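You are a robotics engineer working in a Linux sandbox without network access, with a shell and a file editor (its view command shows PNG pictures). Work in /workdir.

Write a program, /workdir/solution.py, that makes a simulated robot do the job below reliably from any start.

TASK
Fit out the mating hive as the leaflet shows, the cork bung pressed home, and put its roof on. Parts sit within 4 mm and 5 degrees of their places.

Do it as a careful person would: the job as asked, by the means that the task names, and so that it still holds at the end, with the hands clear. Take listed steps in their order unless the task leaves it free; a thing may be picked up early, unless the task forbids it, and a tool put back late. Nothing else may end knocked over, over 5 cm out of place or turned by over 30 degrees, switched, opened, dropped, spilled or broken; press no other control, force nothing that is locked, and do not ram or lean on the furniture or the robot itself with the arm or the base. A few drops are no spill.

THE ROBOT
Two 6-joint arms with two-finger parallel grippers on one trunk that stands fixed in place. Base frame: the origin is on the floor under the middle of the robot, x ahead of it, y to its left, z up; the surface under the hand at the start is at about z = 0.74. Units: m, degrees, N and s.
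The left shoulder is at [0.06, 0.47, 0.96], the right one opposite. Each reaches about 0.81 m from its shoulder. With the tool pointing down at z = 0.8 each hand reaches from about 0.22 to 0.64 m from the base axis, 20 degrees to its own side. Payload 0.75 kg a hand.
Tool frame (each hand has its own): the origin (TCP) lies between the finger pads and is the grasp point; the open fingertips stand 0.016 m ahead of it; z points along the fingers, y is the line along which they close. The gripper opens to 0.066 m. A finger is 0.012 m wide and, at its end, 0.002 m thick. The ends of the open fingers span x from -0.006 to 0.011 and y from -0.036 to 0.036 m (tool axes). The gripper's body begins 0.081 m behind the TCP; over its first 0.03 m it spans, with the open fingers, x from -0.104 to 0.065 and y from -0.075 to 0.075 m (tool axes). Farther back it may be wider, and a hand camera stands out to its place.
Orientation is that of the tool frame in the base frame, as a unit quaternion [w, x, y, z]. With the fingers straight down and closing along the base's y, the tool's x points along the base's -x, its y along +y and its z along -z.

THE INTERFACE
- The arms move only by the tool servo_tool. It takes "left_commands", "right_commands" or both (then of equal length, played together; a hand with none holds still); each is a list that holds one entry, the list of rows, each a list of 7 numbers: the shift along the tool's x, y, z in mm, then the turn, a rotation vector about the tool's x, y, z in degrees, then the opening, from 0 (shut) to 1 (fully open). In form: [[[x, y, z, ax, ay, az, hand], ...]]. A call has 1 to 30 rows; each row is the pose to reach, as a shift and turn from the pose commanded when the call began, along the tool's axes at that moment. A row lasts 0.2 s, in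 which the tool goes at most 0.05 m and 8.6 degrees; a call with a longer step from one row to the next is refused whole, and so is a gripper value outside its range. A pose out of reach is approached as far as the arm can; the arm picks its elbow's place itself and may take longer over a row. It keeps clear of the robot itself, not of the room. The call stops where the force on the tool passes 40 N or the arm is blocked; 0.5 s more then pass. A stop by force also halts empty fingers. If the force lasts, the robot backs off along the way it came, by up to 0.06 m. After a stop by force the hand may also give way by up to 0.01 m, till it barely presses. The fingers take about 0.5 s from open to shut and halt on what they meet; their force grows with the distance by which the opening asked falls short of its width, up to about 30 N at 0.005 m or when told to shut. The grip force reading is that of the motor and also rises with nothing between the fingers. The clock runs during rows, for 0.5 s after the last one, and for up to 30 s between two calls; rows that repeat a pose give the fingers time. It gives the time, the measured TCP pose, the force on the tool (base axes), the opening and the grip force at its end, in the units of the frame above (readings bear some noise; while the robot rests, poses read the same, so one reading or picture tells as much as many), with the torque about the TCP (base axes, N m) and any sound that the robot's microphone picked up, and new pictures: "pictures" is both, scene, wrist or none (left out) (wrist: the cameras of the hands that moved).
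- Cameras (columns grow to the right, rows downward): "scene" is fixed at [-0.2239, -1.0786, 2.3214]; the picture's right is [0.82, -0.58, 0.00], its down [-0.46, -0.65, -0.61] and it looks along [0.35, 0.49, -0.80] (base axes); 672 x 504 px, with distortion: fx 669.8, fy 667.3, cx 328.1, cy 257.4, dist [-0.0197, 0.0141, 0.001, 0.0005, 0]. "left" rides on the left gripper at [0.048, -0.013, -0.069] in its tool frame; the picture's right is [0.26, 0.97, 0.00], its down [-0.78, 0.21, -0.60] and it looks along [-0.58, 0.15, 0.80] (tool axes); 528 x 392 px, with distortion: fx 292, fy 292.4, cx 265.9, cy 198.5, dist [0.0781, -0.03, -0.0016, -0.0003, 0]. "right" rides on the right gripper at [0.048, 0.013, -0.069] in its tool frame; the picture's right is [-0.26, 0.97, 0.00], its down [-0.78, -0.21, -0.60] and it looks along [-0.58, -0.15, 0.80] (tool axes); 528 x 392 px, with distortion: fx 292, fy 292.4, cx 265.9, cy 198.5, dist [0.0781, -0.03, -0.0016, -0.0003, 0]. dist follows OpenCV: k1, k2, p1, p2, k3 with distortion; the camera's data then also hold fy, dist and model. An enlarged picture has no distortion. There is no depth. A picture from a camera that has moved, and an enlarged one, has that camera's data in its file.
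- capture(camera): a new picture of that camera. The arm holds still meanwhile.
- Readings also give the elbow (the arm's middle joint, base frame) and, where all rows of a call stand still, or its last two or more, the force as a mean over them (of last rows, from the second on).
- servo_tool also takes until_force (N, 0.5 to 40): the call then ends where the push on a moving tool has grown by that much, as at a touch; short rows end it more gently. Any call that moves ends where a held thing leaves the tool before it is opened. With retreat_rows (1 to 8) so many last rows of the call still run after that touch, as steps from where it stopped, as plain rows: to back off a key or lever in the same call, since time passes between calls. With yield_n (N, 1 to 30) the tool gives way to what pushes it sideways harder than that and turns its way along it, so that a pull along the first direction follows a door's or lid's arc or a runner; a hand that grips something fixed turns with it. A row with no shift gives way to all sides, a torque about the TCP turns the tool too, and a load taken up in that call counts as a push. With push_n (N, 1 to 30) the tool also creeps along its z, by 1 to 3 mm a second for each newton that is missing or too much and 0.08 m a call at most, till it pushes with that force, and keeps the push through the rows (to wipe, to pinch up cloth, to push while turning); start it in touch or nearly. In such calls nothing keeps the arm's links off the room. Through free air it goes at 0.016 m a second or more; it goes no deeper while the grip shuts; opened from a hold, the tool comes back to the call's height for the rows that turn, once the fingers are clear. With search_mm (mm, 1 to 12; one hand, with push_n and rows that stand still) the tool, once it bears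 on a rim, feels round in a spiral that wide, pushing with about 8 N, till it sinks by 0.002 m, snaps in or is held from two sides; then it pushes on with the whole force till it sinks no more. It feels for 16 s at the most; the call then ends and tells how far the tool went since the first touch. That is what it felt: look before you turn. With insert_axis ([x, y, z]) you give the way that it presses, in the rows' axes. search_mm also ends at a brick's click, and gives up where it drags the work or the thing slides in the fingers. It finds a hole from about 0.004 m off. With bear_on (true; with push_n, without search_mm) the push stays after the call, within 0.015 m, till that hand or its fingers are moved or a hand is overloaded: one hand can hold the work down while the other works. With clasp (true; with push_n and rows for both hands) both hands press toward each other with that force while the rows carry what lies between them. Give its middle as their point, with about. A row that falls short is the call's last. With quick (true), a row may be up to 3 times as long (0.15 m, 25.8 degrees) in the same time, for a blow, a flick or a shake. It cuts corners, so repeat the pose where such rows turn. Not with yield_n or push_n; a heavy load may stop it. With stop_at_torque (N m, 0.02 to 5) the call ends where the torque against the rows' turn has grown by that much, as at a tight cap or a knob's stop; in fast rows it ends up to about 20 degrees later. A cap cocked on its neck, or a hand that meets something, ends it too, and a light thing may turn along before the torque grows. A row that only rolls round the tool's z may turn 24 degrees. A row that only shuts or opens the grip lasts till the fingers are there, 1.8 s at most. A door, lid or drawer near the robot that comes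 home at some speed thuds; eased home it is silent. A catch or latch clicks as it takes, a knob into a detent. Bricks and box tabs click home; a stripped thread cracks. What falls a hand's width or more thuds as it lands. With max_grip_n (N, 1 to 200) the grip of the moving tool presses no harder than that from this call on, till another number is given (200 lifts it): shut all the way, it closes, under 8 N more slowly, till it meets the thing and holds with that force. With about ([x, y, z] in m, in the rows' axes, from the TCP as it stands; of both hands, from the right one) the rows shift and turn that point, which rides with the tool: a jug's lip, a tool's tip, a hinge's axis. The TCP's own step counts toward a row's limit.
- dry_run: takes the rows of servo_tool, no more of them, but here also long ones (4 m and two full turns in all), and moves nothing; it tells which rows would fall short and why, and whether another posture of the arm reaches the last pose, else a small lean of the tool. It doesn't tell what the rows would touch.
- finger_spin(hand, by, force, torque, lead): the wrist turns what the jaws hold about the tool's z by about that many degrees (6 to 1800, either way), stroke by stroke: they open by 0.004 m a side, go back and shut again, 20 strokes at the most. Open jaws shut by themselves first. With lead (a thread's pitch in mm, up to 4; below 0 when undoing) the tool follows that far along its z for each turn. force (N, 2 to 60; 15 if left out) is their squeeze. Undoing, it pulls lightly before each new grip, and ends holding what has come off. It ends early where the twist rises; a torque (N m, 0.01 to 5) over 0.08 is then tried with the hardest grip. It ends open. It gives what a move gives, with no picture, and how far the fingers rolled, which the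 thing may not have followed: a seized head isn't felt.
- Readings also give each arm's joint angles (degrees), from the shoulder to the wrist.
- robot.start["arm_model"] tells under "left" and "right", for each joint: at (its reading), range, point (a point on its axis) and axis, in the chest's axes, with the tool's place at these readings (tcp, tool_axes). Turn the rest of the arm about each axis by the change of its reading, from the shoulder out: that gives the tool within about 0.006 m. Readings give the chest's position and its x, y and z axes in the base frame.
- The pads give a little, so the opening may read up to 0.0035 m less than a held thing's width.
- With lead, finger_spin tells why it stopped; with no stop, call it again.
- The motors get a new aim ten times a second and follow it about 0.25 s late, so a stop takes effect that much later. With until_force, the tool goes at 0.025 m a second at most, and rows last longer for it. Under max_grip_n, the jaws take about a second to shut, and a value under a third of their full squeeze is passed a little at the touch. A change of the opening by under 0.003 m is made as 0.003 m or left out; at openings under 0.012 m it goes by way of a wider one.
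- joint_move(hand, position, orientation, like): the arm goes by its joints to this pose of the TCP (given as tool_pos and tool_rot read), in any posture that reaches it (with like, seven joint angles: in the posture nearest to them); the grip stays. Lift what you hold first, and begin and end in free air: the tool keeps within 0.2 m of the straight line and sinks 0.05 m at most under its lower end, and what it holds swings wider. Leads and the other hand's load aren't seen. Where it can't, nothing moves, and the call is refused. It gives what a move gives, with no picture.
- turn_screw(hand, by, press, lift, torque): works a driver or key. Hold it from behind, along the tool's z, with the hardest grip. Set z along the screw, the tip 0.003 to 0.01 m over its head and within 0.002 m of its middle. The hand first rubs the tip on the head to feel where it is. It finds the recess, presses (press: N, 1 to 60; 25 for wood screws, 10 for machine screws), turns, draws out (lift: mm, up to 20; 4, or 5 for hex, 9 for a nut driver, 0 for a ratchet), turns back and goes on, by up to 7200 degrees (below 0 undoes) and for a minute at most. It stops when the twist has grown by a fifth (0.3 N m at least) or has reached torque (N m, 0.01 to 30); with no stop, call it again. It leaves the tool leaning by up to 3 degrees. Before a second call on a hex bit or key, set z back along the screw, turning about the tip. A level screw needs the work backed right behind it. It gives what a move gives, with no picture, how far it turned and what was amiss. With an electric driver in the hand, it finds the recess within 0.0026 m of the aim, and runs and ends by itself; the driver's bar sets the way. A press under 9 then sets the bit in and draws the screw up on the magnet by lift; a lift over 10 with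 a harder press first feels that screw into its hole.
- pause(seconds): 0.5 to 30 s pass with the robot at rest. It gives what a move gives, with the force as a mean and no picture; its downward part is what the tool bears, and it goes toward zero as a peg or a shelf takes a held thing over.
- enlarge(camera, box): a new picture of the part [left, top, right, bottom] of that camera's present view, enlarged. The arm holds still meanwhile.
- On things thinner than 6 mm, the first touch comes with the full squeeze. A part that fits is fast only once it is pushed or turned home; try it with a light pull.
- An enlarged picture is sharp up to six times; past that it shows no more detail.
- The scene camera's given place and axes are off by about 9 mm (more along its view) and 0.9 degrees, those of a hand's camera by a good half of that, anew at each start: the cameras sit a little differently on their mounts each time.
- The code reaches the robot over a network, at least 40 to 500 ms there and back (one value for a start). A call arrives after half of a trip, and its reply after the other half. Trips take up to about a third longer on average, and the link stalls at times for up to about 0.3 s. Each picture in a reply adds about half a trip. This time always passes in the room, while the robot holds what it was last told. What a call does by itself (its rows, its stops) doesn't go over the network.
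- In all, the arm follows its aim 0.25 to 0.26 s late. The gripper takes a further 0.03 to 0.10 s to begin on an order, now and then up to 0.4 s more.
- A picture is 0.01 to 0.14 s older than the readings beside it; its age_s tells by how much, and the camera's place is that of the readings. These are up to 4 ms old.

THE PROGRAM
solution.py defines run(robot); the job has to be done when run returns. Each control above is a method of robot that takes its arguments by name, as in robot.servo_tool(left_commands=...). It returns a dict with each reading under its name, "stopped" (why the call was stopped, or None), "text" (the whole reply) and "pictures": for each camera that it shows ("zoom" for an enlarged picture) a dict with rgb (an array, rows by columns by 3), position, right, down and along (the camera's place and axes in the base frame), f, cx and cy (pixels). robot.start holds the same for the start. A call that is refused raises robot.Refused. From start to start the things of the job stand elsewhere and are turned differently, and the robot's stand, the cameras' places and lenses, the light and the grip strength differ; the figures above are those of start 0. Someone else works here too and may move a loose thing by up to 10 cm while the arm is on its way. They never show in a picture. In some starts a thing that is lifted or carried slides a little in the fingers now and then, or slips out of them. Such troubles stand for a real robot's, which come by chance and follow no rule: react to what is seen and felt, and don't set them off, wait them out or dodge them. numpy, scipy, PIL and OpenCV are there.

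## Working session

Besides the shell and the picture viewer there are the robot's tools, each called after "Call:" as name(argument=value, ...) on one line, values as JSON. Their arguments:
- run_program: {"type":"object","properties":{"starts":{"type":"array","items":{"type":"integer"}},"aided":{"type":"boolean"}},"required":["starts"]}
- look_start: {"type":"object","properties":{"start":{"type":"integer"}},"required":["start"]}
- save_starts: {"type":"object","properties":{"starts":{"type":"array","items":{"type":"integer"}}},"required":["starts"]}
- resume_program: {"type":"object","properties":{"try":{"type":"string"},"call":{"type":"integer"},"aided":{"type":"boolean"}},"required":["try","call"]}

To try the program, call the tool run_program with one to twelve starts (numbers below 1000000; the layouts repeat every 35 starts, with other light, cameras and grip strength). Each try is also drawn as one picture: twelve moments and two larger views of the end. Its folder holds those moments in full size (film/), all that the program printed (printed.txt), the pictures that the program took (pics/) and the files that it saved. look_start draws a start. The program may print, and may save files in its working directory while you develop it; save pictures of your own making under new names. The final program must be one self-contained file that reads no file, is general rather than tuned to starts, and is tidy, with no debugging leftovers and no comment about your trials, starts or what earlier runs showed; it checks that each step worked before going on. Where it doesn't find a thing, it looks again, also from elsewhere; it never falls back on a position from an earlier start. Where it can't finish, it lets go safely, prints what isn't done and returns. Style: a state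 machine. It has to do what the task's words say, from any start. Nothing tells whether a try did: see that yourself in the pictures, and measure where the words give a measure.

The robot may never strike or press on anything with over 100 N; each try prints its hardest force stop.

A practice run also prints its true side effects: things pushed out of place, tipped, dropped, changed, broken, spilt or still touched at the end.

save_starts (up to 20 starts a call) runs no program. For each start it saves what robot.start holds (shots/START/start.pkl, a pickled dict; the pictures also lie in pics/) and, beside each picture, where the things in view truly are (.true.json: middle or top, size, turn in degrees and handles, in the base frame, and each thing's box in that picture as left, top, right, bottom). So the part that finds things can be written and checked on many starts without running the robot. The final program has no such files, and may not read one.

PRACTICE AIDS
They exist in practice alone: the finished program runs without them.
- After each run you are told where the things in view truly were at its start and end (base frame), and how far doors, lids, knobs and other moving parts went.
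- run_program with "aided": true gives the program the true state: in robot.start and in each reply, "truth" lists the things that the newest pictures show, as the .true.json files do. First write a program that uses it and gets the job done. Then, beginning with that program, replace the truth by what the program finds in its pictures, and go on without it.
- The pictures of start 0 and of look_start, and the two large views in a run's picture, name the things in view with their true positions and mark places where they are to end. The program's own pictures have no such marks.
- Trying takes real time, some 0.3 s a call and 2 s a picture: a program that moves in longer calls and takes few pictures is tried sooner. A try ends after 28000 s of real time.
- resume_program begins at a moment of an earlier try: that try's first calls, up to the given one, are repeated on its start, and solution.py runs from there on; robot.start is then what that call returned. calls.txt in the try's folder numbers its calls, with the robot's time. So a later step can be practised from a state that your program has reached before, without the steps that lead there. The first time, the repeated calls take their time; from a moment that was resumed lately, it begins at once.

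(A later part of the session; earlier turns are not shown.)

View /workdir/runs/020_start20/film.png

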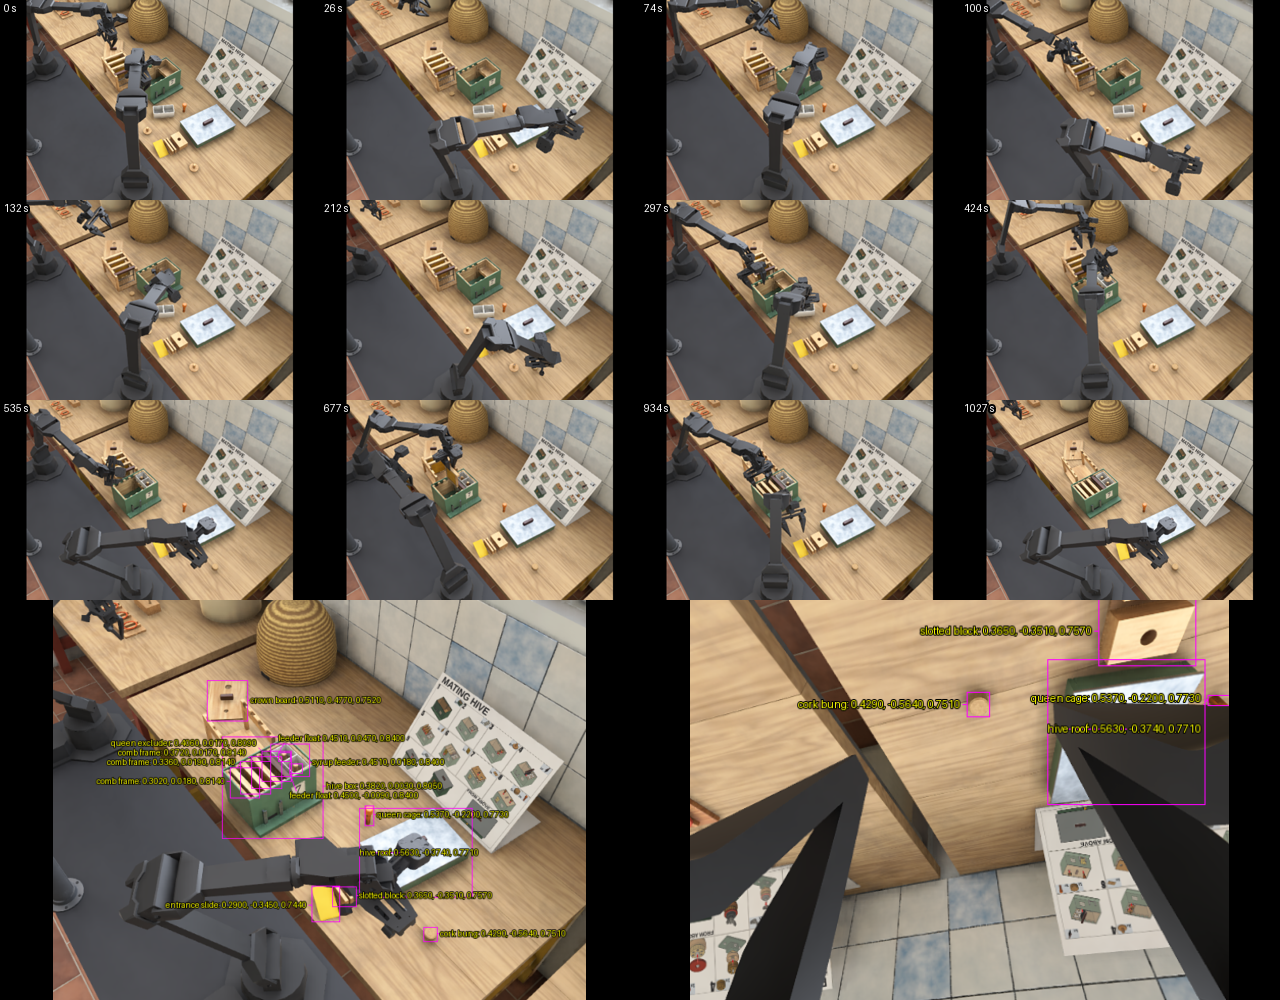

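View /workdir/runs/020_start24/film.png

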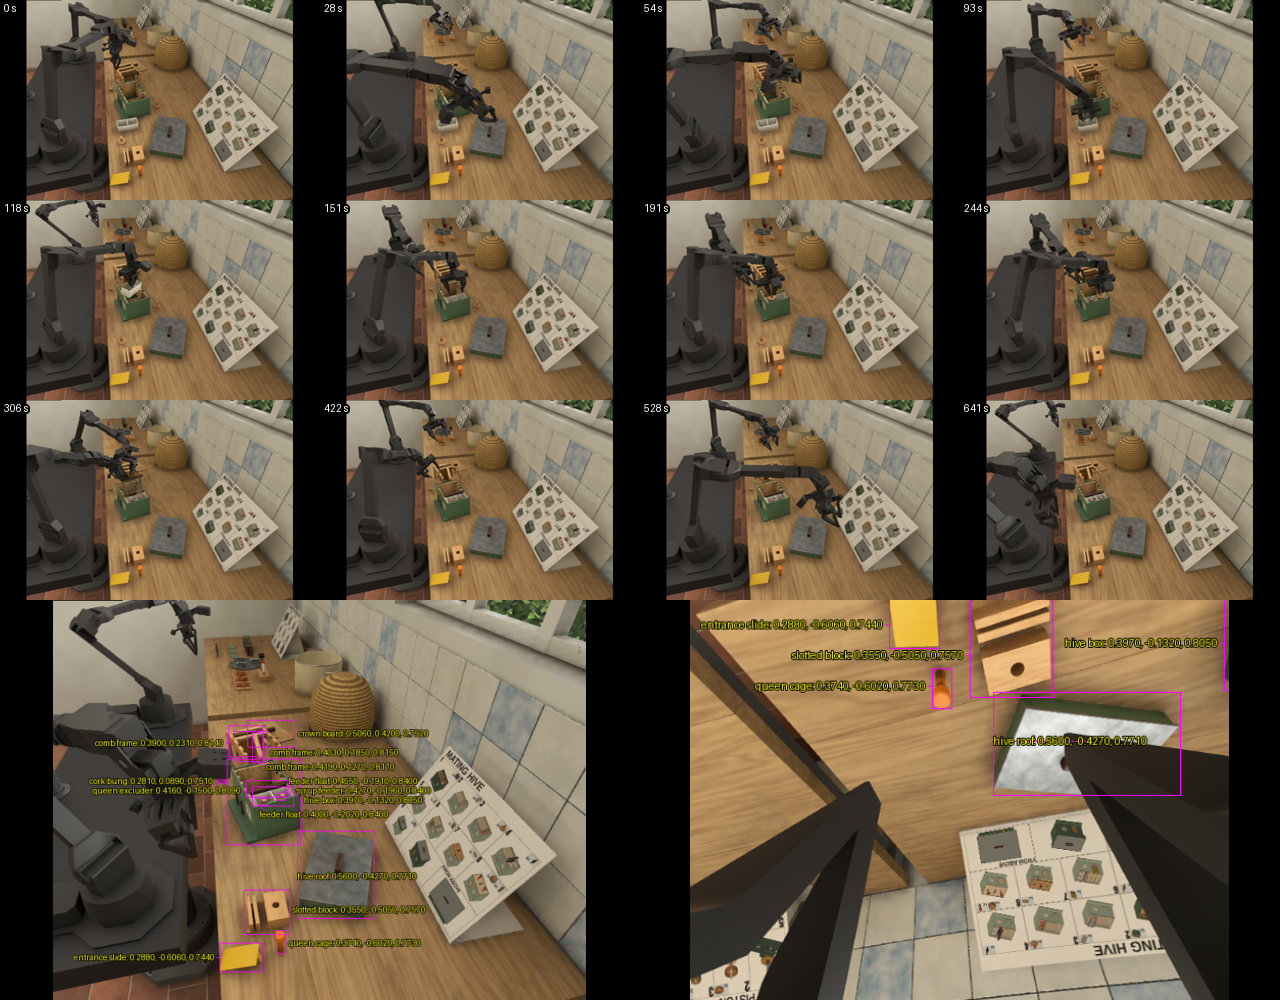

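```bash
cd /workdir; ls runs/020_start20 runs/020_start20/pics | head -30; head -30 runs/020_start20/calls.txt; cat dev/hooks.py
```

```text
runs/020_start20:
calls.txt
film
film.png
pics
printed.txt
solution.py

runs/020_start20/pics:
000_left.json
000_left.png
000_right.json
000_right.png
000_scene.json
000_scene.png
005_right.json
005_right.png
006_right.json
006_right.png
007_zoom.json
007_zoom.png
009_zoom.json
009_zoom.png
014_left.json
014_left.png
015_left.json
015_left.png
016_zoom.json
016_zoom.png
017_zoom.json
1 6.0 s servo_tool
2 7.2 s servo_tool
3 8.3 s pause
4 8.3 s capture
5 9.0 s capture
6 14.7 s enlarge
7 20.7 s enlarge
8 26.4 s servo_tool
9 27.4 s pause
10 27.5 s capture
11 27.9 s capture
12 29.7 s enlarge
13 35.3 s enlarge
14 38.5 s servo_tool
15 39.6 s pause
16 39.7 s capture
17 42.9 s enlarge
18 46.5 s enlarge
19 49.3 s enlarge
20 56.8 s servo_tool
21 57.8 s pause
22 57.9 s capture
23 60.1 s enlarge
24 64.7 s enlarge
25 67.8 s servo_tool
26 68.9 s pause
27 69.0 s capture
28 73.8 s enlarge
29 74.1 s enlarge
30 78.8 s servo_tool
# ======== development hooks (not part of the final program)
import pickle, time, traceback
np.set_printoptions(precision=1, suppress=True, linewidth=200)
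LOG, PICS, TRUTH, DEV = [], [], {}, {}
def log(*a):
    LOG.append('%4d %6.1f ' % (DEV.get('calls', 0), DEV.get('time', 0)) + ' '.join(str(x) for x in a))
def deg6(t): return np.r_[t[:3], np.degrees(t[3:])]
class Spy:
    def __init__(self, robot):
        self._r, self.start, self.Refused = robot, robot.start, robot.Refused
        self.note(robot.start)
    def note(self, r):
        if r.get('truth'):
            DEV['truth'] = r['truth']; DEV.setdefault('history', []).append((DEV.get('calls', 0), r['truth']))
            names = {t['name'] for t in r['truth']}
            for n in names: TRUTH[n] = [t for t in r['truth'] if t['name'] == n] + [t for t in TRUTH.get(n, [])[sum(t['name'] == n for t in r['truth']):]]
        DEV['time'] = r.get('time_s', DEV.get('time', 0)); DEV['reply'] = r
        if 'left_tool_pos' in r: DEV['move'] = r
    def __getattr__(self, name):
        def call(**k):
            DEV['calls'] = DEV.get('calls', 0) + 1
            r = getattr(self._r, name)(**k); self.note(r)
            if r.get('stopped'): log('STOPPED', name, r['stopped'])
            for line in str(r.get('text', '')).splitlines():
                if any(w in line.lower() for w in ('sound', 'heard', 'short', 'slid', 'left the')): log('TEXT', line[:200])
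            return r
        return call
def truth_error(thing):
    c = [true_pose(t) for t in DEV.get('truth', []) if NAMES.get(t['name']) == thing.name]
    if not c: return ''
    m = lambda T: apply(T, CENTRE[thing.name])[0]
    T = min(c, key=lambda T: norm(m(T) - m(thing.pose)))
    t = [t for t in DEV['truth'] if NAMES.get(t['name']) == thing.name and np.allclose(true_pose(t), T)][0]
    return 'vs truth %s tilt %s/%.0f' % (m(thing.pose) - m(T), t['tilt'], np.degrees(np.arccos(np.clip(thing.pose[2, 2], -1, 1))))
def overlay(view, items, label):
    if not PICS or PICS[-1]['view'] is not view:
        if PICS: PICS[-1]['view'] = None
        PICS.append(dict(view=view, jpg=cv2.imencode('.jpg', np.ascontiguousarray(view.rgb[..., ::-1]).astype(np.uint8), [1, 93])[1], focal=view.focal, centre=view.centre, dots=[], label=[], call=DEV.get('calls'), fits=[]))
    PICS[-1]['dots'] += items; PICS[-1]['label'].append(label)
_follow, _match = Eyes.follow, View.match
def match(self, shape, M, covariance, bodies):
    m = _match(self, shape, M, covariance, bodies); DEV.setdefault('scores', []).append('%.2f/%.0f' % (m.score, surprise(M, m.pose, covariance)) if m else '-'); DEV['match'] = m
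    return m
def follow(self, name, view, thing):
    cam = self.cameras[name]; before = thing.seen_from(cam)[0]; doubt = thing.doubt(cam); DEV['scores'] = []
    r = _follow(self, name, view, thing); M = thing.seen_from(cam)[0]
    index = view.samples(thing.shape, M, self.screens(name, thing))
    overlay(view, [(view.pixels(apply(M, thing.shape.points[index])).astype(np.float16), r)], '%s %s' % (thing.name, DEV['scores']))
    PICS[-1]['fits'].append(dict(name=thing.name, before=before, after=M, doubt=doubt, camera=name, C=cam.pose, result=r, others=[(t.name, t.pose) for t in self.cell.things if t.known and t is not thing], arms=[(a.q, a.opening, a.tool.pose) for a in self.cell.arms]))
    log('  pic', len(PICS) - 1, name, thing.name, r, *DEV['scores'], 'len %.0f' % thing.shape.lengths[index].sum(), 'moved', deg6(log6(inv(before) @ M)), truth_error(thing))
    return r
Eyes.follow, View.match = follow, match
def traced(cls, name, text=None):
    f = getattr(cls, name)
    def g(self, *a, **k):
        t = time.process_time(); r = f(self, *a, **k)
        if text: log(text(self, r, *a), '(%.1fs)' % (time.process_time() - t) if time.process_time() - t > 2 else '')
        return r
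    g.__name__ = name; setattr(cls, name, g)
def lean(g): return np.degrees(np.arccos(-g.tool[2, 2]))
def show(legs):
    f = lambda l: '%s%d>%s' % (l.arm.side[0].upper(), round(lean(l.grip)), 'air' if l.site.gates is None else l.site.base.name if l.site.base else '(%d,%d)' % tuple(l.site.local[:2, 3]))
    return ' '.join(map(f, legs)) if legs else 'NONE'
traced(Planner, 'plan', lambda s, r, thing, goals: 'PLAN %s %.1f %s' % (thing.name, r[0], show(r[1])))
traced(Arm, 'settle', lambda s, r, T, *a: '    settle %s miss %.1f' % (s.side, s.miss(T)))
traced(Arm, 'swing', lambda s, r, p, *a: '    swing %s off %s' % (s.side, s.q - p[-1]))
traced(Arm, 'set_jaws', lambda s, r, o, *a: '    jaws %s %.0f -> %.1f force %s' % (s.side, o, s.opening, DEV['move'][s.side + '_finger_force']))
traced(Eyes, 'calibrate', lambda s, r, arm: 'calibrate %s %s %s %s' % (arm.side, arm.calibrated, DEV['scores'][-3:], deg6(log6(inv(arm.mount) @ arm.camera.local))))
traced(Job, 'lower', lambda s, r, arm, h, *a: '  lower %.1f height %.1f at %s' % (h, s.height(), deg6(log6(inv(s.site.pose) @ s.thing.pose))))
traced(Job, 'enter', lambda s, r, arm, g, *a: '  gate %.1f %s height %.1f at %s' % (g, r, s.height(), deg6(log6(inv(s.site.pose) @ s.thing.pose))))
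traced(Job, 'check_hold', lambda s, r, arm: '  in hand %s' % deg6(log6(inv(PINCH) @ arm.held.local @ arm.grip.tool @ PINCH)))
traced(Stager, 'better_place', lambda s, r, u: 'STAGE %s' % ((r[0][:2, 3], [t.name for t in r[1]]) if r else None,))
traced(Arm, 'push', lambda s, r, f: '  push %s at %s force %s' % (f, deg6(log6(inv(DEV['job'].site.pose) @ DEV['job'].thing.pose)), DEV['move'][s.side + '_wrist_force']) )
def true_off(thing, site):
    if not site.base: return ''
    root = site.bases[-1]; rel = inv(root.pose) @ site.pose
    R = [true_pose(t) for t in TRUTH.get({v: k for k, v in NAMES.items()}[root.name], [])]
    c = [t for t in DEV.get('truth', []) if NAMES.get(t['name']) == thing.name]
    if not R or not c: return ''
    R = min((R[0] @ h for h in HALF_TURN), key=lambda R: apart(R, root.pose)[1]); want = apply(R @ rel, CENTRE[thing.name])[0]
    t = min(c, key=lambda t: norm(np.array(t['centre']) * 1000 - want)); W = R @ rel
    return 'TRUE %s tilt %s yaw %.0f' % ((np.array(t['centre']) * 1000 - want) @ R[:3, :3], t['tilt'], (t['yaw'] - np.degrees(np.arctan2(W[1, 0], W[0, 0])) + 90) % 180 - 90)
traced(Job, 'verify', lambda s, r: 'RELEASED %s off %s %s' % (s.thing.name, deg6(log6(inv(s.site.pose) @ s.thing.pose)), true_off(s.thing, s.site)))
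Thing.__repr__ = lambda s: s.name
_try_at, _spot = Finder.try_at, Finder.spot
def try_at(self, name, view, shape, T, size):
    r = _try_at(self, name, view, shape, T, size)
    if r[1] and (size < 2 or r[1].score > 0.45):
        ok = r[1].score > self.SURE.get(DEV['sought'].name, 0.5)
        overlay(view, [(view.pixels(apply(r[1].pose, shape.points[view.samples(shape, r[1].pose, self.eyes.screens(name))])).astype(np.float16), ok)], '%s %.2f' % (DEV['sought'].name[:5], r[1].score))
        if size < 2: log('  pic', len(PICS) - 1, name, 'try', DEV['sought'].name, '%.2f %.2f' % (r[0], r[1].score), apply(self.eyes.cameras[name].pose @ r[1].pose, shape.middle)[0])
    return r
def spot(self, name, chart, thing, lenience):
    DEV['sought'] = thing; r = _spot(self, name, chart, thing, lenience)
    if r: log('FOUND', thing.name, thing.pose[:3, 3], truth_error(thing))
    return r
Finder.try_at, Finder.spot = try_at, spot
traced(Finder, 'look_down', lambda s, r, *a: 'look_down %s missing %s' % (np.array(a), s.missing()))
def stated(name):
    f = getattr(Job, name)
    def g(self, *a):
        log('==', name, self.thing.name if self.thing else '', *a, repr(self.trouble)[:150] if name == 'recover' else ''); return f(self, *a)
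    setattr(Job, name, g)
for _n in ('reach', 'grasp', 'drag', 'carry', 'insert', 'shelve', 'release', 'recover', 'seek', 'give_up', 'finish', 'let_go', 'start_over', 'survey'): stated(_n)
def run(robot):
    job = None
    try:
        job = Job(Spy(robot)); DEV['job'] = job
        DEV.get('main', Job.run)(job)
    except BaseException:
        log(traceback.format_exc()); print(traceback.format_exc()[-300:])
    finally:
        for p in PICS: p['view'] = None
        open('log.txt', 'w').write('\n'.join(LOG)); pickle.dump(dict(pics=PICS, data=DEV.get('data'), history=DEV.get('history')), open('log.pkl', 'wb'))
        print('fitted', len(job.cell.fitted) if job else None, 'troubles', job.troubles if job else None, 'calls', DEV.get('calls'), 'cpu %.0f' % time.process_time())
```

```bash
cd /workdir && grep -v "servo_tool$\|capture$\|enlarge$\|pause$" runs/020_start20/calls.txt | head; tail -42 runs/020_start20/calls.txt | tr '\n' ';'; echo; ls runs/020_start20/pics/*.png | tail -22 | xargs -n1 basename | tr '\n' ' '; cat runs/020_start20/printed.txt; cat mont.py; echo; grep -v "servo_tool$\|capture$\|enlarge$\|pause$" runs/020_start24/calls.txt | head; ls runs/020_start24/pics/*.png | xargs -n1 basename | tr '\n' ' '
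```

```text
468 879.1 s servo_tool;469 880.2 s pause;470 880.3 s enlarge;471 881.2 s capture;472 883.5 s servo_tool;473 884.7 s servo_tool;474 886.5 s servo_tool;475 888.1 s servo_tool;476 889.5 s servo_tool;477 890.6 s pause;478 890.7 s capture;479 891.7 s enlarge;480 927.3 s servo_tool;481 932.5 s servo_tool;482 933.6 s pause;483 933.7 s enlarge;484 935.9 s servo_tool;485 937.0 s pause;486 937.0 s capture;487 938.8 s servo_tool;488 940.0 s servo_tool;489 941.9 s servo_tool;490 944.2 s servo_tool;491 946.7 s servo_tool;492 982.7 s servo_tool;493 984.5 s servo_tool;494 985.6 s pause;495 985.7 s enlarge;496 987.6 s servo_tool;497 988.7 s pause;498 988.8 s enlarge;499 990.3 s servo_tool;500 991.5 s servo_tool;501 993.3 s servo_tool;502 994.7 s servo_tool;503 996.1 s servo_tool;504 998.5 s servo_tool;505 1011.6 s servo_tool;506 1012.7 s pause;507 1012.8 s enlarge;508 1023.1 s servo_tool;509 1027.3 s servo_tool;
456_zoom.png 457_left.png 465_left.png 466_zoom.png 469_left.png 472_zoom.png 486_left.png 493_zoom.png 494_left.png 503_zoom.png 504_left.png 510_zoom.png 511_left.png 516_zoom.png 517_left.png 525_left.png 526_zoom.png 531_zoom.png 534_right.png 544_zoom.png 547_zoom.png 556_zoom.png Not done: slide, crown board, cork, cage, roof (no way to move the slide).
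import sys, cv2, numpy as np
def mont(ims,out,cols=3,labels=None,scale=1.0):
    ims=[cv2.imread(i) if isinstance(i,str) else i for i in ims]
    if scale!=1: ims=[cv2.resize(i,None,fx=scale,fy=scale,interpolation=cv2.INTER_AREA if scale<1 else cv2.INTER_CUBIC) for i in ims]
    w=max(i.shape[1] for i in ims); h=max(i.shape[0] for i in ims); cols=min(cols,len(ims)); rows=(len(ims)+cols-1)//cols
    W=np.zeros((rows*h,cols*w,3),np.uint8)
    for k,i in enumerate(ims):
        y,x=k//cols*h,k%cols*w
        W[y:y+i.shape[0],x:x+i.shape[1]]=i
        cv2.putText(W,str(labels[k] if labels else k),(x+4,y+16),0,0.55,(0,255,255),2)
    cv2.imwrite(out,W)
if __name__=='__main__':
    import os
    mont(sys.argv[4:],sys.argv[1],int(sys.argv[2]),[os.path.basename(f)[:-4] for f in sys.argv[4:]],float(sys.argv[3]))

000_left.png 000_right.png 000_scene.png 005_right.png 006_right.png 007_zoom.png 009_zoom.png 010_zoom.png 012_zoom.png 016_left.png 017_left.png 018_zoom.png 022_left.png 023_zoom.png 024_zoom.png 029_right.png 030_zoom.png 031_zoom.png 033_zoom.png 036_right.png 037_zoom.png 039_zoom.png 040_zoom.png 044_left.png 045_zoom.png 049_zoom.png 052_zoom.png 058_zoom.png 062_zoom.png 072_right.png 082_zoom.png 083_right.png 092_zoom.png 093_right.png 103_right.png 104_zoom.png 108_zoom.png 111_zoom.png 126_zoom.png 132_zoom.png 133_right.png 136_zoom.png 137_zoom.png 146_zoom.png 147_zoom.png 151_zoom.png 154_zoom.png 162_zoom.png 167_zoom.png 168_zoom.png 172_zoom.png 173_zoom.png 178_zoom.png 179_zoom.png 188_zoom.png 189_zoom.png 194_zoom.png 197_zoom.png 205_right.png 211_left.png 212_right.png 219_left.png 220_right.png 228_left.png 229_right.png 233_left.png 234_right.png 239_left.png 240_right.png 247_zoom.png 248_right.png 251_zoom.png 252_right.png 260_zoom.png 261_zoom.png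 264_left.png 268_left.png 275_left.png 281_left.png 284_right.png 289_left.png 294_left.png 299_right.png 304_left.png 307_left.png 311_right.png 314_right.png 317_right.png 322_left.png 325_left.png 328_right.png 331_right.png 335_right.png 341_left.png 344_left.png 347_right.png 350_right.png 353_right.png 357_left.png 360_left.png 363_right.png 366_right.png 372_right.png 375_left.png 378_left.png 381_right.png 384_right.png 387_right.png 390_left.png 394_left.png 397_right.png 400_right.png 
```

```bash
cd /workdir && P=runs/020_start20/pics; python3 mont.py pics/a.png 3 0.75 $P/531_zoom.png $P/534_right.png $P/544_zoom.png $P/547_zoom.png $P/556_zoom.png $P/005_right.png; P=runs/020_start24/pics; python3 mont.py pics/b.png 4 0.6 $P/247_zoom.png $P/248_right.png $P/251_zoom.png $P/252_right.png $P/260_zoom.png $P/261_zoom.png $P/264_left.png $P/268_left.png $P/275_left.png $P/281_left.png $P/284_right.png $P/289_left.png; ls runs/020_start20/film runs/020_start24/film
```

```text
runs/020_start20/film:
00_0s.png
01_26s.png
02_74s.png
03_100s.png
04_132s.png
05_212s.png
06_297s.png
07_424s.png
08_535s.png
09_677s.png
10_934s.png
11_1027s.png

runs/020_start24/film:
00_0s.png
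01_28s.png
02_54s.png
03_93s.png
04_118s.png
05_151s.png
06_191s.png
07_244s.png
08_306s.png
09_422s.png
10_528s.png
11_641s.png
```

View /workdir/pics/a.png

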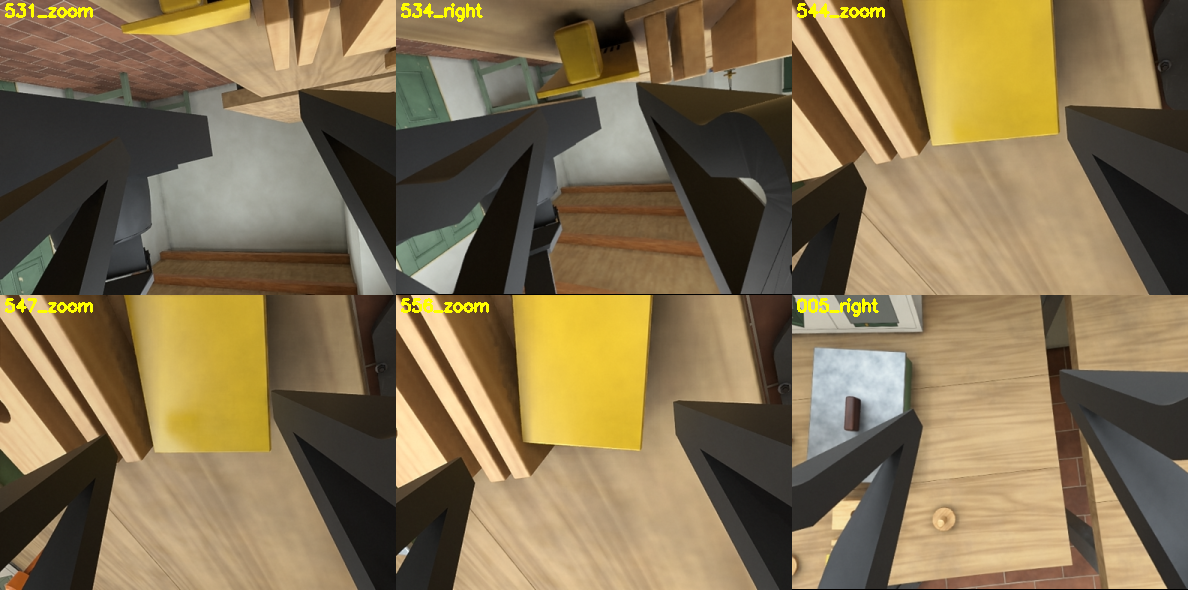

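View /workdir/pics/b.png

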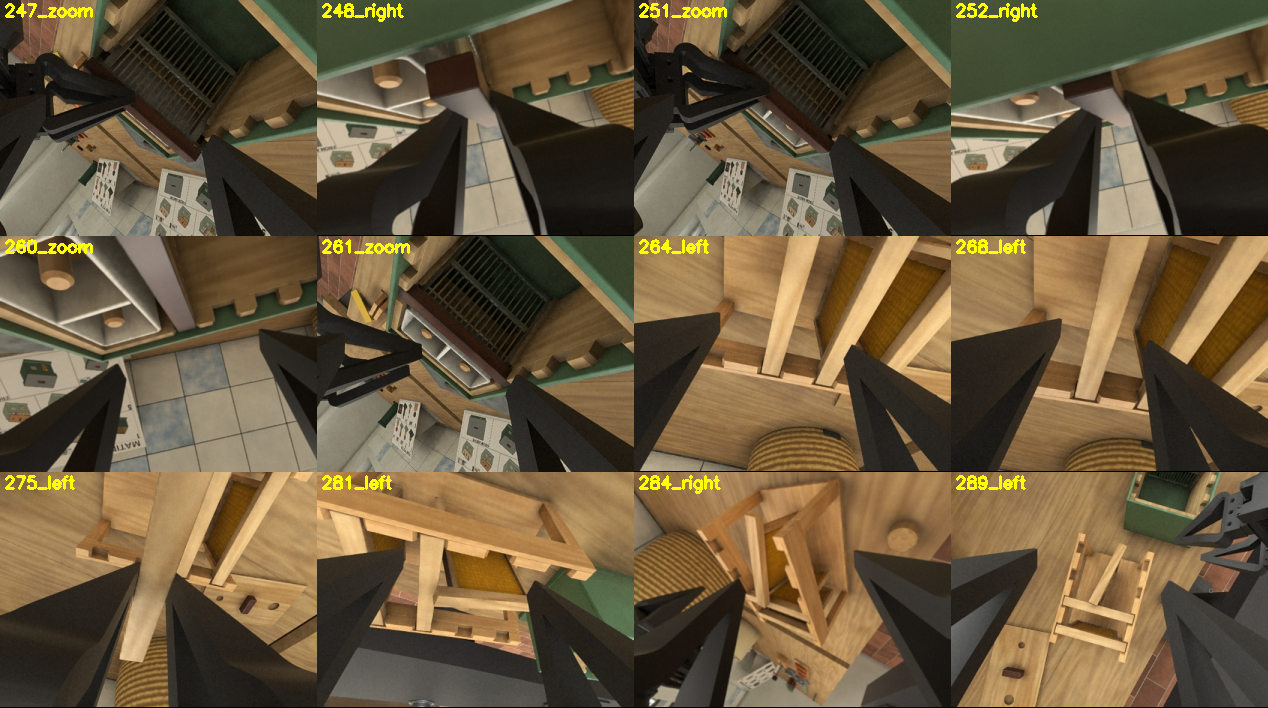

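```bash
cd /workdir && cat src/b_parts.py src/g_plan.py
```

```text
# ------------------------------------------------------------------------------------------ parts

UP, FRONT = (0, 0, 1), (0, -1, 0)
PINCH = shift(2.8, 0, 12)           # where the fingertips hold a thing, in the tool's frame
DOWN = turn('y', 180)               # the tool points down and closes along y
HALF_TURN, ROUND = turn('z', [0, 180]), turn('z', np.arange(0, 360, 15))
BAR_TOP = 123.4                     # of a frame that hangs in the box or in the stand
STAND_SLOTS, STAND_GATES = (75, 25, -25, -75), (110, 12.5)

Grip = namedtuple('Grip', 'tool width cost leeway', defaults=(0.0,))
Kind = namedtuple('Kind', 'shape symmetry grips rests gates berths falls', defaults=(EYE4[None], (), (EYE4,), (), (), ()))


def grips(point, heading, width, leans, cost=0.0, upright=0, cants=(0,)):
    """Tool poses that pinch a point across the heading, leaning about the line of closing, or canted against it."""
    return [Grip(shift(*point) @ turn('z', heading) @ turn('y', lean) @ turn('x', cant) @ DOWN @ flip @ inv(PINCH), width,
                 cost + ((lean - upright) / 30) ** 2 + abs(cant) / 2) for lean in leans for cant in cants for flip in HALF_TURN]


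def notched_rails(notches, end, foot):
    """The two rails, in the box and in the stand, whose notches take the frames' bars."""
    cuts = [-end] + sorted(x + side * 8.9 for x in notches for side in (-1, 1)) + [end]
    solids = []
    for side in (-1, 1):
        solids.append((cuboid(-end, end, side * 57.5, side * 65.6, foot, 111.6), 'wood'))
        for a, b in zip(cuts[::2], cuts[1::2]):
            tooth = [(a, 111.6), (b, 111.6), (b, 122), (b - 2.6 * (b < end), 124.5), (a + 2.6 * (a > -end), 124.5), (a, 122)]
            solids.append((prism(tooth, 1, side * 57.5, side * 65.6), 'wood'))
    return solids


def box_shape():
    solids = notched_rails((-79, -45, -11, 23), 104.2, 12) + [
        (cuboid(-108, 108, -99.5, 69.5, 0, 12), 'green'), (cuboid(35, 39, -57.5, 57.5, 70, 91.3), 'wood'),
        (cuboid(39, 96, -57.5, 57.5, 70, 77), 'wood')]
    for s in (-1, 1):
        solids += [(cuboid(-108, 108, s * 65.6, s * 69.5, 12, 130.5), 'green'),
                   (cuboid(s * 104.2, s * 108, -65.6, 65.6, 12, 130.5), 'green'),
                   (cuboid(s * 96, s * 104.2, -57.5, 57.5, 12, 124.5), 'wood'),
                   (cuboid(-45 + s * 25.8, -45 + s * 31, -77, -69.5, 12, 70), 'rail'),
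                   (cuboid(-45 + s * 20, -45 + s * 25.8, -77, -73.5, 12, 62), 'rail')]
        guide = [(23 + s * 2.4, 12), (23 + s * 7.4, 12), (23 + s * 7.4, 108), (23 + s * 2.4, 101)]
        solids += [(prism(guide, 1, side * 52.1, side * 57.5), 'wood') for side in (-1, 1)]
    label = prism([(22.5, 46), (68.5, 46), (68.5, 92), (22.5, 92)], 1, -69.5)
    return Shape(solids, [(label, FRONT)], 4)


def stand_shape():
    solids = notched_rails(STAND_SLOTS, 100, 94.3) + [(cuboid(-100, 100, -69.3, 69.3, 0, 7.7), 'wood')]
    for s in (-1, 1):
        solids.append((cuboid(-100, 100, s * 65.6, s * 69.5, 94.3, 124.5), 'wood'))
        solids += [(cuboid(end * 85.2, end * 100, s * 58.2, s * 69.3, 7.7, 94.3), 'wood') for end in (-1, 1)]
    return Shape(solids, gap=4)


def feeder_shape():
    a = np.radians(np.arange(0, 91, 18))
    corner = np.c_[23.3 + 3.7 * np.cos(a), 52.3 + 3.7 * np.sin(a)]
    solids = [(cuboid(-24.1, 24.1, -53.1, 53.1, 0, 4), 'white'), (cuboid(-24.1, 24.1, -1.9, 1.9, 4, 44), 'white')]
    for s in (-1, 1):
        end = np.vstack([corner[1:], corner[1:] * (-1, 1)]) * (1, s)
        solids += [(cuboid(s * 24.1, s * 27, -53.4, 53.4, 2, 44), 'white'), (prism(end, 2, 2, 44), 'white')]
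    return Shape(solids)


def frame_shape():
    solids = [(cuboid(-7.9, 7.9, -64.3, 64.3, -11.2, 0), 'wood'), (cuboid(-5.6, 5.6, -48.7, 48.7, -100.3, -94.9), 'wood'),
              (cuboid(-1, 1, -43.3, 43.3, -94.9, -11.2), 'wax')]
    return Shape(solids + [(cuboid(-5.6, 5.6, s * 43.3, s * 48.7, -94.9, -11.2), 'wood') for s in (-1, 1)])


def catalogue():
    leans = (-45, -35, -24, -12, 0, 12, 24, 35, 45)
    one_way = (0, 12, 24, 35, 45, 55)
    bar = [grip for y in (0, -25, 25) for grip in grips((0, y, -4), 90, 15.8, leans, abs(y) / 40)]
    walls = [(x, 63.5 * s, 0) for x in (-62, -28, 6, 48, 75) for s in (-1, 1)] + [(102 * s, y, 90) for y in (-35, 0, 35) for s in (-1, 1)]
    wall = [grip for x, y, heading in walls for grip in grips((x, y, 118), heading, 12, (-45, -24, 0, 24, 45))]
    slots = [('stand', shift(x, 0, BAR_TOP), STAND_GATES) for x in STAND_SLOTS]
    plate = [(-22, 0), (22, 0), (24.9, 3), (24.9, 84), (-24.9, 84), (-24.9, 3)]
    return {
        'box': Kind(box_shape(), grips=wall),
        'stand': Kind(stand_shape()),
        'block': Kind(Shape([(cuboid(-40, 40, -50, 50, 0, 4.5), 'wood'), (cuboid(-40, 40, 0, 50, 4.5, 35), 'wood'),
                             (cuboid(-40, 40, -42, -32.6, 4.5, 35), 'wood'), (cuboid(-40, 40, -27.4, -18, 4.5, 35), 'wood')],
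                            [(circle(8.4, 35, 0, 25), UP)])),
        'feeder': Kind(feeder_shape(), HALF_TURN,
                       grips((0, 0, 35), 0, 3.8, leans + (-55, 55)) + grips((0, 0, 33), 90, 54, leans + (-55, 55), 0.5), gates=(47.5,)),
        'float': Kind(Shape([(lathe((21, 0), (22, 1), (22, 7), (21, 8)), 'wood'), (lathe((7, 8), (7, 34), (5, 36)), 'wood')]),
                      ROUND, grips((0, 0, 26), 0, 14, one_way), gates=(40,)),
        'excluder': Kind(Shape([(cuboid(-7.9, 7.9, -64.3, 64.3, -11.2, 0), 'red'), (cuboid(-1.5, 1.5, -56, 56, -109, -11.2), 'steel')]),
                         HALF_TURN, bar, (), (110, 93.5, 18.5), slots),
        'frame': Kind(frame_shape(), HALF_TURN, bar, (), (107.5, 18.5), slots),
        'slide': Kind(Shape([(prism(plate, 1, -2.6, 0), 'yellow'), (cuboid(-7.7, 7.7, -25, -2.6, 67, 83), 'yellow')],
                            [(prism([(-15, 4), (15, 4), (15, 22), (-15, 22)], 1, -2.6), FRONT)], 2),
                      grips=grips((0, -15, 75), 90, 15.6, (-65, -55, -45, -35, -24, -12, -4), upright=-20)
                      + grips((0, -15, 75), 90, 15.6, (-135, -115, -95), 8, -95)
                      + grips((0, -3, 66), 90, 49.8, (25, 35, 45, 55), 0.5, 35)
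                      + grips((0, -3, 62), 90, 49.8, (70, 90, 110), 0.5, 75, (0, -10, 10, -20, 20)),
                      rests=(turn('x', 71.5), turn('x', -90)), falls=tuple(turn('x', [56, 41, 25, -60])), gates=(117, 56.5),
                      berths=[('block', shift(0, -30, 4.5) @ flip @ shift(y=1.3), (30.5,)) for flip in HALF_TURN]),
        'crown board': Kind(Shape([(cuboid(-103, 103, -64.5, 64.5, 0, 6), 'wood'), (cuboid(-7.3, 7.3, -20.8, 20.8, 6, 23.5), 'red')],
                                  [(circle(11.6, 6, 67.5), UP), (circle(7.6, 6, -62), UP)]),
                            grips=grips((0, 0, 15), 90, 14.6, leans) + grips((0, 0, 15), 0, 42, leans, 0.6), gates=(6,),
                            berths=[('stand', shift(x, 0, 124.5) @ turn('z', a), ()) for x in (-40, 0, 40) for a in (60, 90, 120)]),
        'cork': Kind(Shape([(lathe((10.5, 0), (11.5, 6)), 'plain'), (lathe((15, 6), (15, 20), (13, 22)), 'wood')], gap=2),
                     ROUND, grips((0, 0, 14.5), 0, 30, one_way), gates=(6,)),
        'cage': Kind(Shape([(lathe((6.8, 0), (6.8, 50)), 'orange'), (lathe((10.9, 50), (10.9, 65), (8.9, 67)), 'orange')], gap=2),
                     ROUND, grips((0, 0, 58.5), 0, 21.8, one_way) + grips((0, 0, 58.5), 0, 21.8, (70, 85, 100), 3, 70),
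                     rests=(EYE4, turn('x', 85.3)), falls=(turn('x', 55),), gates=(50,), berths=[('block', shift(0, 25, 4.5), (30.5,))]),
        'roof': Kind(Shape([(cuboid(-119.9, 119.9, -81.6, 81.6, 34.6, 40.2), 'zinc'), (cuboid(-117.7, 117.7, -79, 79, 0, 34.6), 'skirt'),
                            (cuboid(-28.8, 28.8, -6.4, 6.4, 40.2, 61.3), 'red')], gap=4), HALF_TURN,
                     grips((0, 0, 52), 0, 16.5, leans) + grips((0, 0, 52), 90, 57.6, leans, 1.0), gates=(27, 9.5)),
    }


# The leaflet's steps: each part, what it goes into, and where. The box has the feeder at +x and its entrance at -y.
STEPS = [('feeder', 'box', shift(67.5, 0, 77.3)),
         ('float', 'feeder', shift(0, -27.6, 4.1)), ('float', 'feeder', shift(0, 27.6, 4.1)),
         ('excluder', 'box', shift(23, 0, BAR_TOP)),
         ('frame', 'box', shift(-11, 0, BAR_TOP)), ('frame', 'box', shift(-45, 0, BAR_TOP)), ('frame', 'box', shift(-79, 0, BAR_TOP)),
         ('slide', 'box', shift(-45, -70.2, 13.5)),
         ('crown board', 'box', shift(0, 0, 124.6)),
         ('cork', 'crown board', shift(67.5, 0, 0)), ('cage', 'crown board', shift(-62, 0, -44)),
         ('roof', 'box', shift(0, 0, 121))]


# --------------------------------------------------------------------------------------- planning

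Leg = namedtuple('Leg', 'arm grip site')    # an arm takes a thing with a grip and brings it to a site
MIDAIR = [shift(x, y, BENCH + z) @ turn('z', heading) for x, y, z, heading in zip(*grid((300, 380), (-40, 40), (290, 330), range(0, 360, 20)))]


def on_bench(shape, rest, x, y, heading):
    """The pose of a shape that lies on the bench, turned as in rest, with its middle over x, y."""
    middle = apply(rest, shape.middle)[0]
    return shift(x, y, BENCH) @ turn('z', heading) @ shift(-middle[0], -middle[1], -apply(rest, shape.corners)[:, 2].min()) @ rest


def present_grip(thing):
    """The grip in which a thing is, with some leeway for how it differs from the one that was meant."""
    return Grip(inv(thing.local), thing.holder.grip.width, np.inf, 2.0)


class Planner:
    """Chooses arms and grips, and where a thing has to be put down or handed over on its way."""
    REGRASP, HANDOVER = 6.0, 5.0

    def __init__(self, cell):
        self.cell, self.tried = cell, Counter()

    def shun(self, arm, tool):
        """Make a tool pose, on a thing or at a site, dearer for an arm, so that a new try goes another way."""
        self.tried[arm, tool.tobytes()] += 1

    def shunned(self, arm, tool):
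        return 4 * self.tried[arm, tool.tobytes()]

    @staticmethod
    def reach(arm, tools, rise):
        """The strain of a move between each tool pose and that far above it, and the readings on the way."""
        q = arm.solve(shift(z=np.array([0, 0.15, 0.45, 1]) * rise).reshape(4, *[1] * (tools.ndim - 2), 4, 4) @ tools)
        return strain(q).max(0), q

    def postures(self, arm, thing, grips, site, bodies, taking):
        """For each symmetry and grip, the cost of taking the thing from the site, or else of leaving it there."""
        T = site.pose
        cost, q = self.reach(arm, T @ thing.kind.symmetry[:, None] @ np.array([grip.tool for grip in grips]), max(site.rise, HOVER))
        widths, leeway = (np.broadcast_to(values, cost.shape) for values in zip(*[(grip.width, grip.leeway) for grip in grips]))
        for width in np.unique(widths):
            which = np.isfinite(cost) & (widths == width)
            if which.any():
                balls = arm.balls(q[:, which], min(width + 2 * (ROOM if taking else SLACK), OPEN))
                gap = clearance(*balls, bodies + [(thing.shape, T)] * taking, 4.0).min(0)
                cost[which] += 4 - gap + reserve((0.5 - gap - leeway[which]) / (0.5 + GRAZE))
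        return cost

    def table(self, thing, grips, site, taking=True):
        """The cost at a site for each arm and grip, in one row, at the best symmetry."""
        bodies = self.cell.room + self.cell.bodies(thing)
        cost = np.array([self.postures(arm, thing, grips, site, bodies, taking).min(0) for arm in self.cell.arms])
        if grips[-1].leeway:
            cost[:, -1] += self.shunned(thing.holder, site.local @ thing.holder.grip.tool)
        return cost.ravel()

    def free_spots(self, thing, reserved=(), rests=None):
        """Sites on the bench with room all round: the nearest to the right arm, and the nearest to both arms."""
        x, y = grid(np.arange(290, 620, 20), np.arange(-740, 440, 20))
        left, right = (np.hypot(x - arm.shoulder[0, 3], y - arm.shoulder[1, 3]) for arm in self.cell.arms)
        bodies, sites = self.cell.room[2:] + self.cell.bodies(thing) + list(reserved), []
        headings = (0,) if len(thing.kind.symmetry) > 2 else range(0, 360 // len(thing.kind.symmetry), 30)
        for rest in rests or thing.kind.rests:
            half = np.ptp(apply(rest, thing.shape.corners)[:, :2], axis=0) / 2
            footprint = np.stack(grid(*[np.linspace(-h, h, 2 + int(h / 10)) for h in half], [3]), 1)
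            for heading in headings:
                T = on_bench(thing.shape, rest, x, y, heading)
                probes = apply(shift(x, y, BENCH) @ turn('z', heading), footprint)
                gap = clearance(probes, 0.0, bodies, 45.0)
                gap[(probes[..., :2] < self.cell.corner + 5).any((1, 2))] = 0
                for cost in (np.abs(right - 380), np.maximum(right, left - 60)):
                    best = np.where(gap > 14, cost - 3 * gap, np.inf).argmin()
                    if gap[best] > 14:
                        sites.append(Site(None, T[best], ()))
        return sites

    def berths(self, thing):
        """Free sites in the stand and in the block."""
        sites = [Site(getattr(self.cell, base), local, gates) for base, local, gates in thing.kind.berths]
        return [site for site in sites if site.base.known and
                clearance(apply(site.pose, thing.shape.probes), 0.0, self.cell.bodies(thing, site.base)) > 5]

    def handovers(self, thing, grips, giver, givable):
        """For each grip of the giver and of the taker, the cost of the best handover, and the thing's pose in it."""
        tools, turned = np.array([grip.tool for grip in grips]), thing.kind.symmetry[:, None] @ np.array([grip.tool for grip in grips])
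        cost, where = np.full((len(grips),) * 2, np.inf), np.zeros((len(grips),) * 2, int)
        if np.ptp((tools @ PINCH)[:, :3, 3], axis=0).max() < 10:
            return cost, where
        poses, taker = np.array(MIDAIR)[:, None] @ shift(z=-thing.shape.high[2]), giver.other
        giving, taking = self.reach(giver, poses @ tools, HOVER)[0], self.reach(taker, poses[:, None] @ turned, HOVER)[0]
        centres, radii = map(np.array, zip(*[taker.hand_balls(grip.width + 2 * ROOM) for grip in grips]))
        centres = apply(shift(z=[-HOVER, -12, 0, 12, HOVER])[:, None, None] @ turned, centres)
        for k in np.flatnonzero(givable & np.isfinite(giving).any(0)):
            gap = clearance(centres, radii[0], giver.hand_bodies(tools[k], grips[k].width + 2 * ROOM), 20.0).min(0)
            total = (giving[:, k, None, None] + taking + np.where(gap > 7, (20 - gap) / 5, np.inf)).min(1)
            cost[k], where[k] = total.min(0), total.argmin(0)
        return cost, where

    def ways(self, thing, rounds):
        """The grips, and for each arm and grip the least cost of getting the thing into it, with the legs that do so.

        Each round allows the thing to be put down twice and handed over once."""
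        arms, grips = self.cell.arms, list(thing.kind.grips)
        if thing.holder:
            grips.append(present_grip(thing))
        count, own = len(grips), np.array([grip.cost + self.shunned(arm, grip.tool) for arm in arms for grip in grips])
        if thing.holder:
            cost = np.where(np.arange(2 * count) == (arms.index(thing.holder) + 1) * count - 1, 0, np.inf)
        else:
            cost = self.table(thing, grips, thing.whereabouts) + own
        legs = [[Leg(arms[k // count], grips[k % count], None)] for k in range(2 * count)]

        def offer(k, price, source, site):
            if price < cost[k]:
                cost[k] = price
                legs[k] = legs[source][:-1] + [legs[source][-1]._replace(site=site), Leg(arms[k // count], grips[k % count], None)]

        sites = [(site, self.table(thing, grips, site)) for site in self.berths(thing) + self.free_spots(thing)] if rounds else []
        for _ in range(rounds):
            for site, there in 2 * sites:
                source = (cost + there).argmin()
                for k, price in enumerate(cost[source] + there[source] + self.REGRASP + there + own):
                    offer(k, price, source, site)
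            for first, giver in zip((0, count), arms):
                passing, where = self.handovers(thing, grips, giver, np.isfinite(cost[first:first + count]))
                passing += cost[first:first + count, None] + own[count - first:2 * count - first] + self.HANDOVER
                for k, source in enumerate(passing.argmin(0)):
                    site = Site(None, MIDAIR[where[source, k]] @ shift(z=-thing.shape.high[2]), None)
                    offer(count - first + k, passing[source, k], first + source, site)
        return grips, cost, legs

    def plan(self, thing, goals):
        """The cost and the legs of the best way to bring the thing to one of these sites."""
        best = np.inf, None
        for rounds, enough in enumerate((self.HANDOVER + 2, 2 * DEAR, np.inf)):
            grips, cost, legs = self.ways(thing, rounds)
            for goal in goals:
                total = cost + self.table(thing, grips, goal, taking=False)
                k = total.argmin()
                if total[k] < best[0]:
                    best = total[k], legs[k][:-1] + [legs[k][-1]._replace(site=goal)]
            if best[0] < enough:
                break
        return best


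class Stager:
    """Decides whether the box stands where the remaining steps can be done, and else where to drag it."""
    HOPELESS, WORTH = 200.0, 22.0

    def __init__(self, cell, planner):
        self.cell, self.planner = cell, planner

    def effort(self, place, urgent, ignored=(), limit=np.inf):
        """Roughly what the remaining steps cost with the box at this place, and with these things out of its way.

        If the next step is urgent, that is hard to do as things stand, it is planned in full."""
        cell, total = self.cell, 0.0
        fitted, saved = list(cell.fitted), [(thing.site, thing.parent, thing.local) for thing in cell.things]
        cell.box.local = place
        for thing in ignored:
            thing.site = None
        while len(cell.fitted) < len(STEPS) and total < limit:
            thing, site = cell.task()
            taking = np.tile([grip.cost for grip in thing.kind.grips], 2)
            if thing not in ignored:
                taking = taking + self.planner.table(thing, thing.kind.grips, thing.whereabouts)
            leaving = self.planner.table(thing, thing.kind.grips, site, taking=False)
            indirect = taking.min() + leaving.min() + Planner.REGRASP * (1 + 2 / max((leaving < DEAR).sum(), 1))
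            if urgent and np.isfinite(indirect) and cell.fitted == fitted and thing not in ignored:
                indirect = self.planner.plan(thing, [site])[0]
            total += min((taking + leaving).min(), indirect, self.HOPELESS)
            thing.site, thing.parent, thing.local = site, site.base, site.local
            cell.fitted.append(thing)
        cell.fitted[:] = fitted
        for thing, state in zip(cell.things, saved):
            thing.site, thing.parent, thing.local = state
        return total

    def track(self, places):
        """The box's poses on its straight ways to these places."""
        here = self.cell.box.pose
        return here + np.linspace(0.15, 1, 8)[:, None, None] * (places - here)[..., None, :, :]

    def drag(self, place):
        """The cost and the legs of dragging the box to a place. A pull in line with its middle keeps it from turning."""
        box, grips, site = self.cell.box, self.cell.box.kind.grips, Site(None, place, ())
        way = (inv(box.pose) @ place)[:2, 3]
        points = np.array([(grip.tool @ PINCH)[:2, 3] for grip in grips])
        along, across = np.array([way, way[::-1] * (1, -1)]) @ points.T / norm(way)
        own = np.array([grip.cost for grip in grips]) + np.abs(across) / 20 + 3 * (along < 0)
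        bodies = self.cell.room + self.cell.bodies(box, *self.cell.fitted)
        there = np.concatenate([self.planner.postures(arm, box, grips, site, bodies, False)[0] for arm in self.cell.arms])
        cost = np.tile(own, 2) + self.planner.table(box, grips, box.whereabouts) + there
        arm, k = divmod(cost.argmin(), len(grips))
        return cost.min(), [Leg(self.cell.arms[arm], grips[k], site)] if np.isfinite(cost.min()) else None

    def better_place(self, urgent):
        """A place that is worth dragging the box to, with the small parts that lie in the way; or None."""
        cell, box = self.cell, self.cell.box
        if np.isinf(self.planner.table(box, box.kind.grips, box.whereabouts).min()):
            return None
        best = self.effort(box.pose, urgent) - self.WORTH, None
        if best[0] < self.WORTH:
            return None
        x, y = grid(np.arange(340, 620, 20), np.arange(-480, 120, 20))
        places = shift(x, y, BENCH) @ pose(rotation=box.pose[:3, :3])
        outline = apply(self.track(places), box.shape.probes[box.shape.probes[:, 2] < 14]).reshape(len(places), -1, 3)
        right, left = np.hypot(x - 60, y + 470), np.hypot(x - 60, y - 470)
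        price = np.abs(right - 440) / 25 + left / 100 + norm(places[:, :2, 3] - box.pose[:2, 3], axis=1) / 100
        price[(outline[..., 0].min(1) < cell.corner[0] - 10) | (norm(places[:, :2, 3] - box.pose[:2, 3], axis=1) < 40)] = np.inf
        loose = [thing for thing in cell.on_bench() if thing is not box]
        gaps = np.array([clearance(outline, 0.0, [(thing.shape, thing.pose)], 30.0) for thing in loose])
        for thing, gap in zip(loose, gaps):
            now = clearance(apply(box.pose, box.shape.probes), 0.0, [(thing.shape, thing.pose)], 30.0)
            gap[gap > now - 1] = 30
            small = thing.shape.radius < 70 and thing.kind.grips
            movable = small and self.planner.table(thing, thing.kind.grips, thing.whereabouts).min() < DEAR
            price += np.where(gap > 12, (30 - gap) / 18, Planner.REGRASP if movable else np.inf)
        for tried in range(40):
            k = price.argmin()
            if np.isfinite(price[k]) and (tried < 8 or best[0] > 3 * DEAR):
                blockers = [thing for thing, gap in zip(loose, gaps) if gap[k] <= 12]
                cost = self.drag(places[k])[0] / 2 + Planner.REGRASP * len(blockers)
                if cost < best[0]:
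                    cost += self.effort(places[k], urgent, blockers, best[0] - cost)
                    best = min(best, (cost, (places[k], blockers)), key=lambda b: b[0])
                price[np.hypot(x - x[k], y - y[k]) < 45] = np.inf
        return best[1]
```

```bash
cd /workdir && P=runs/020_start24/pics; python3 mont.py pics/b.png 3 0.9 $P/275_left.png $P/281_left.png $P/284_right.png $P/289_left.png $P/294_left.png $P/299_right.png; sed -n 236,262p runs/020_start24/calls.txt | tr '\n' ';'
```

```text
236 391.8 s pause;237 391.9 s capture;238 397.5 s servo_tool;239 399.9 s servo_tool;240 404.2 s servo_tool;241 405.2 s pause;242 405.3 s capture;243 411.0 s servo_tool;244 412.0 s pause;245 412.1 s capture;246 418.4 s servo_tool;247 422.4 s servo_tool;248 423.5 s pause;249 423.5 s capture;250 430.0 s servo_tool;251 435.5 s servo_tool;252 441.1 s servo_tool;253 442.2 s pause;254 442.2 s capture;255 448.1 s servo_tool;256 449.3 s servo_tool;257 450.4 s pause;258 450.4 s capture;259 456.4 s servo_tool;260 461.5 s servo_tool;261 463.3 s servo_tool;262 464.4 s pause;
```

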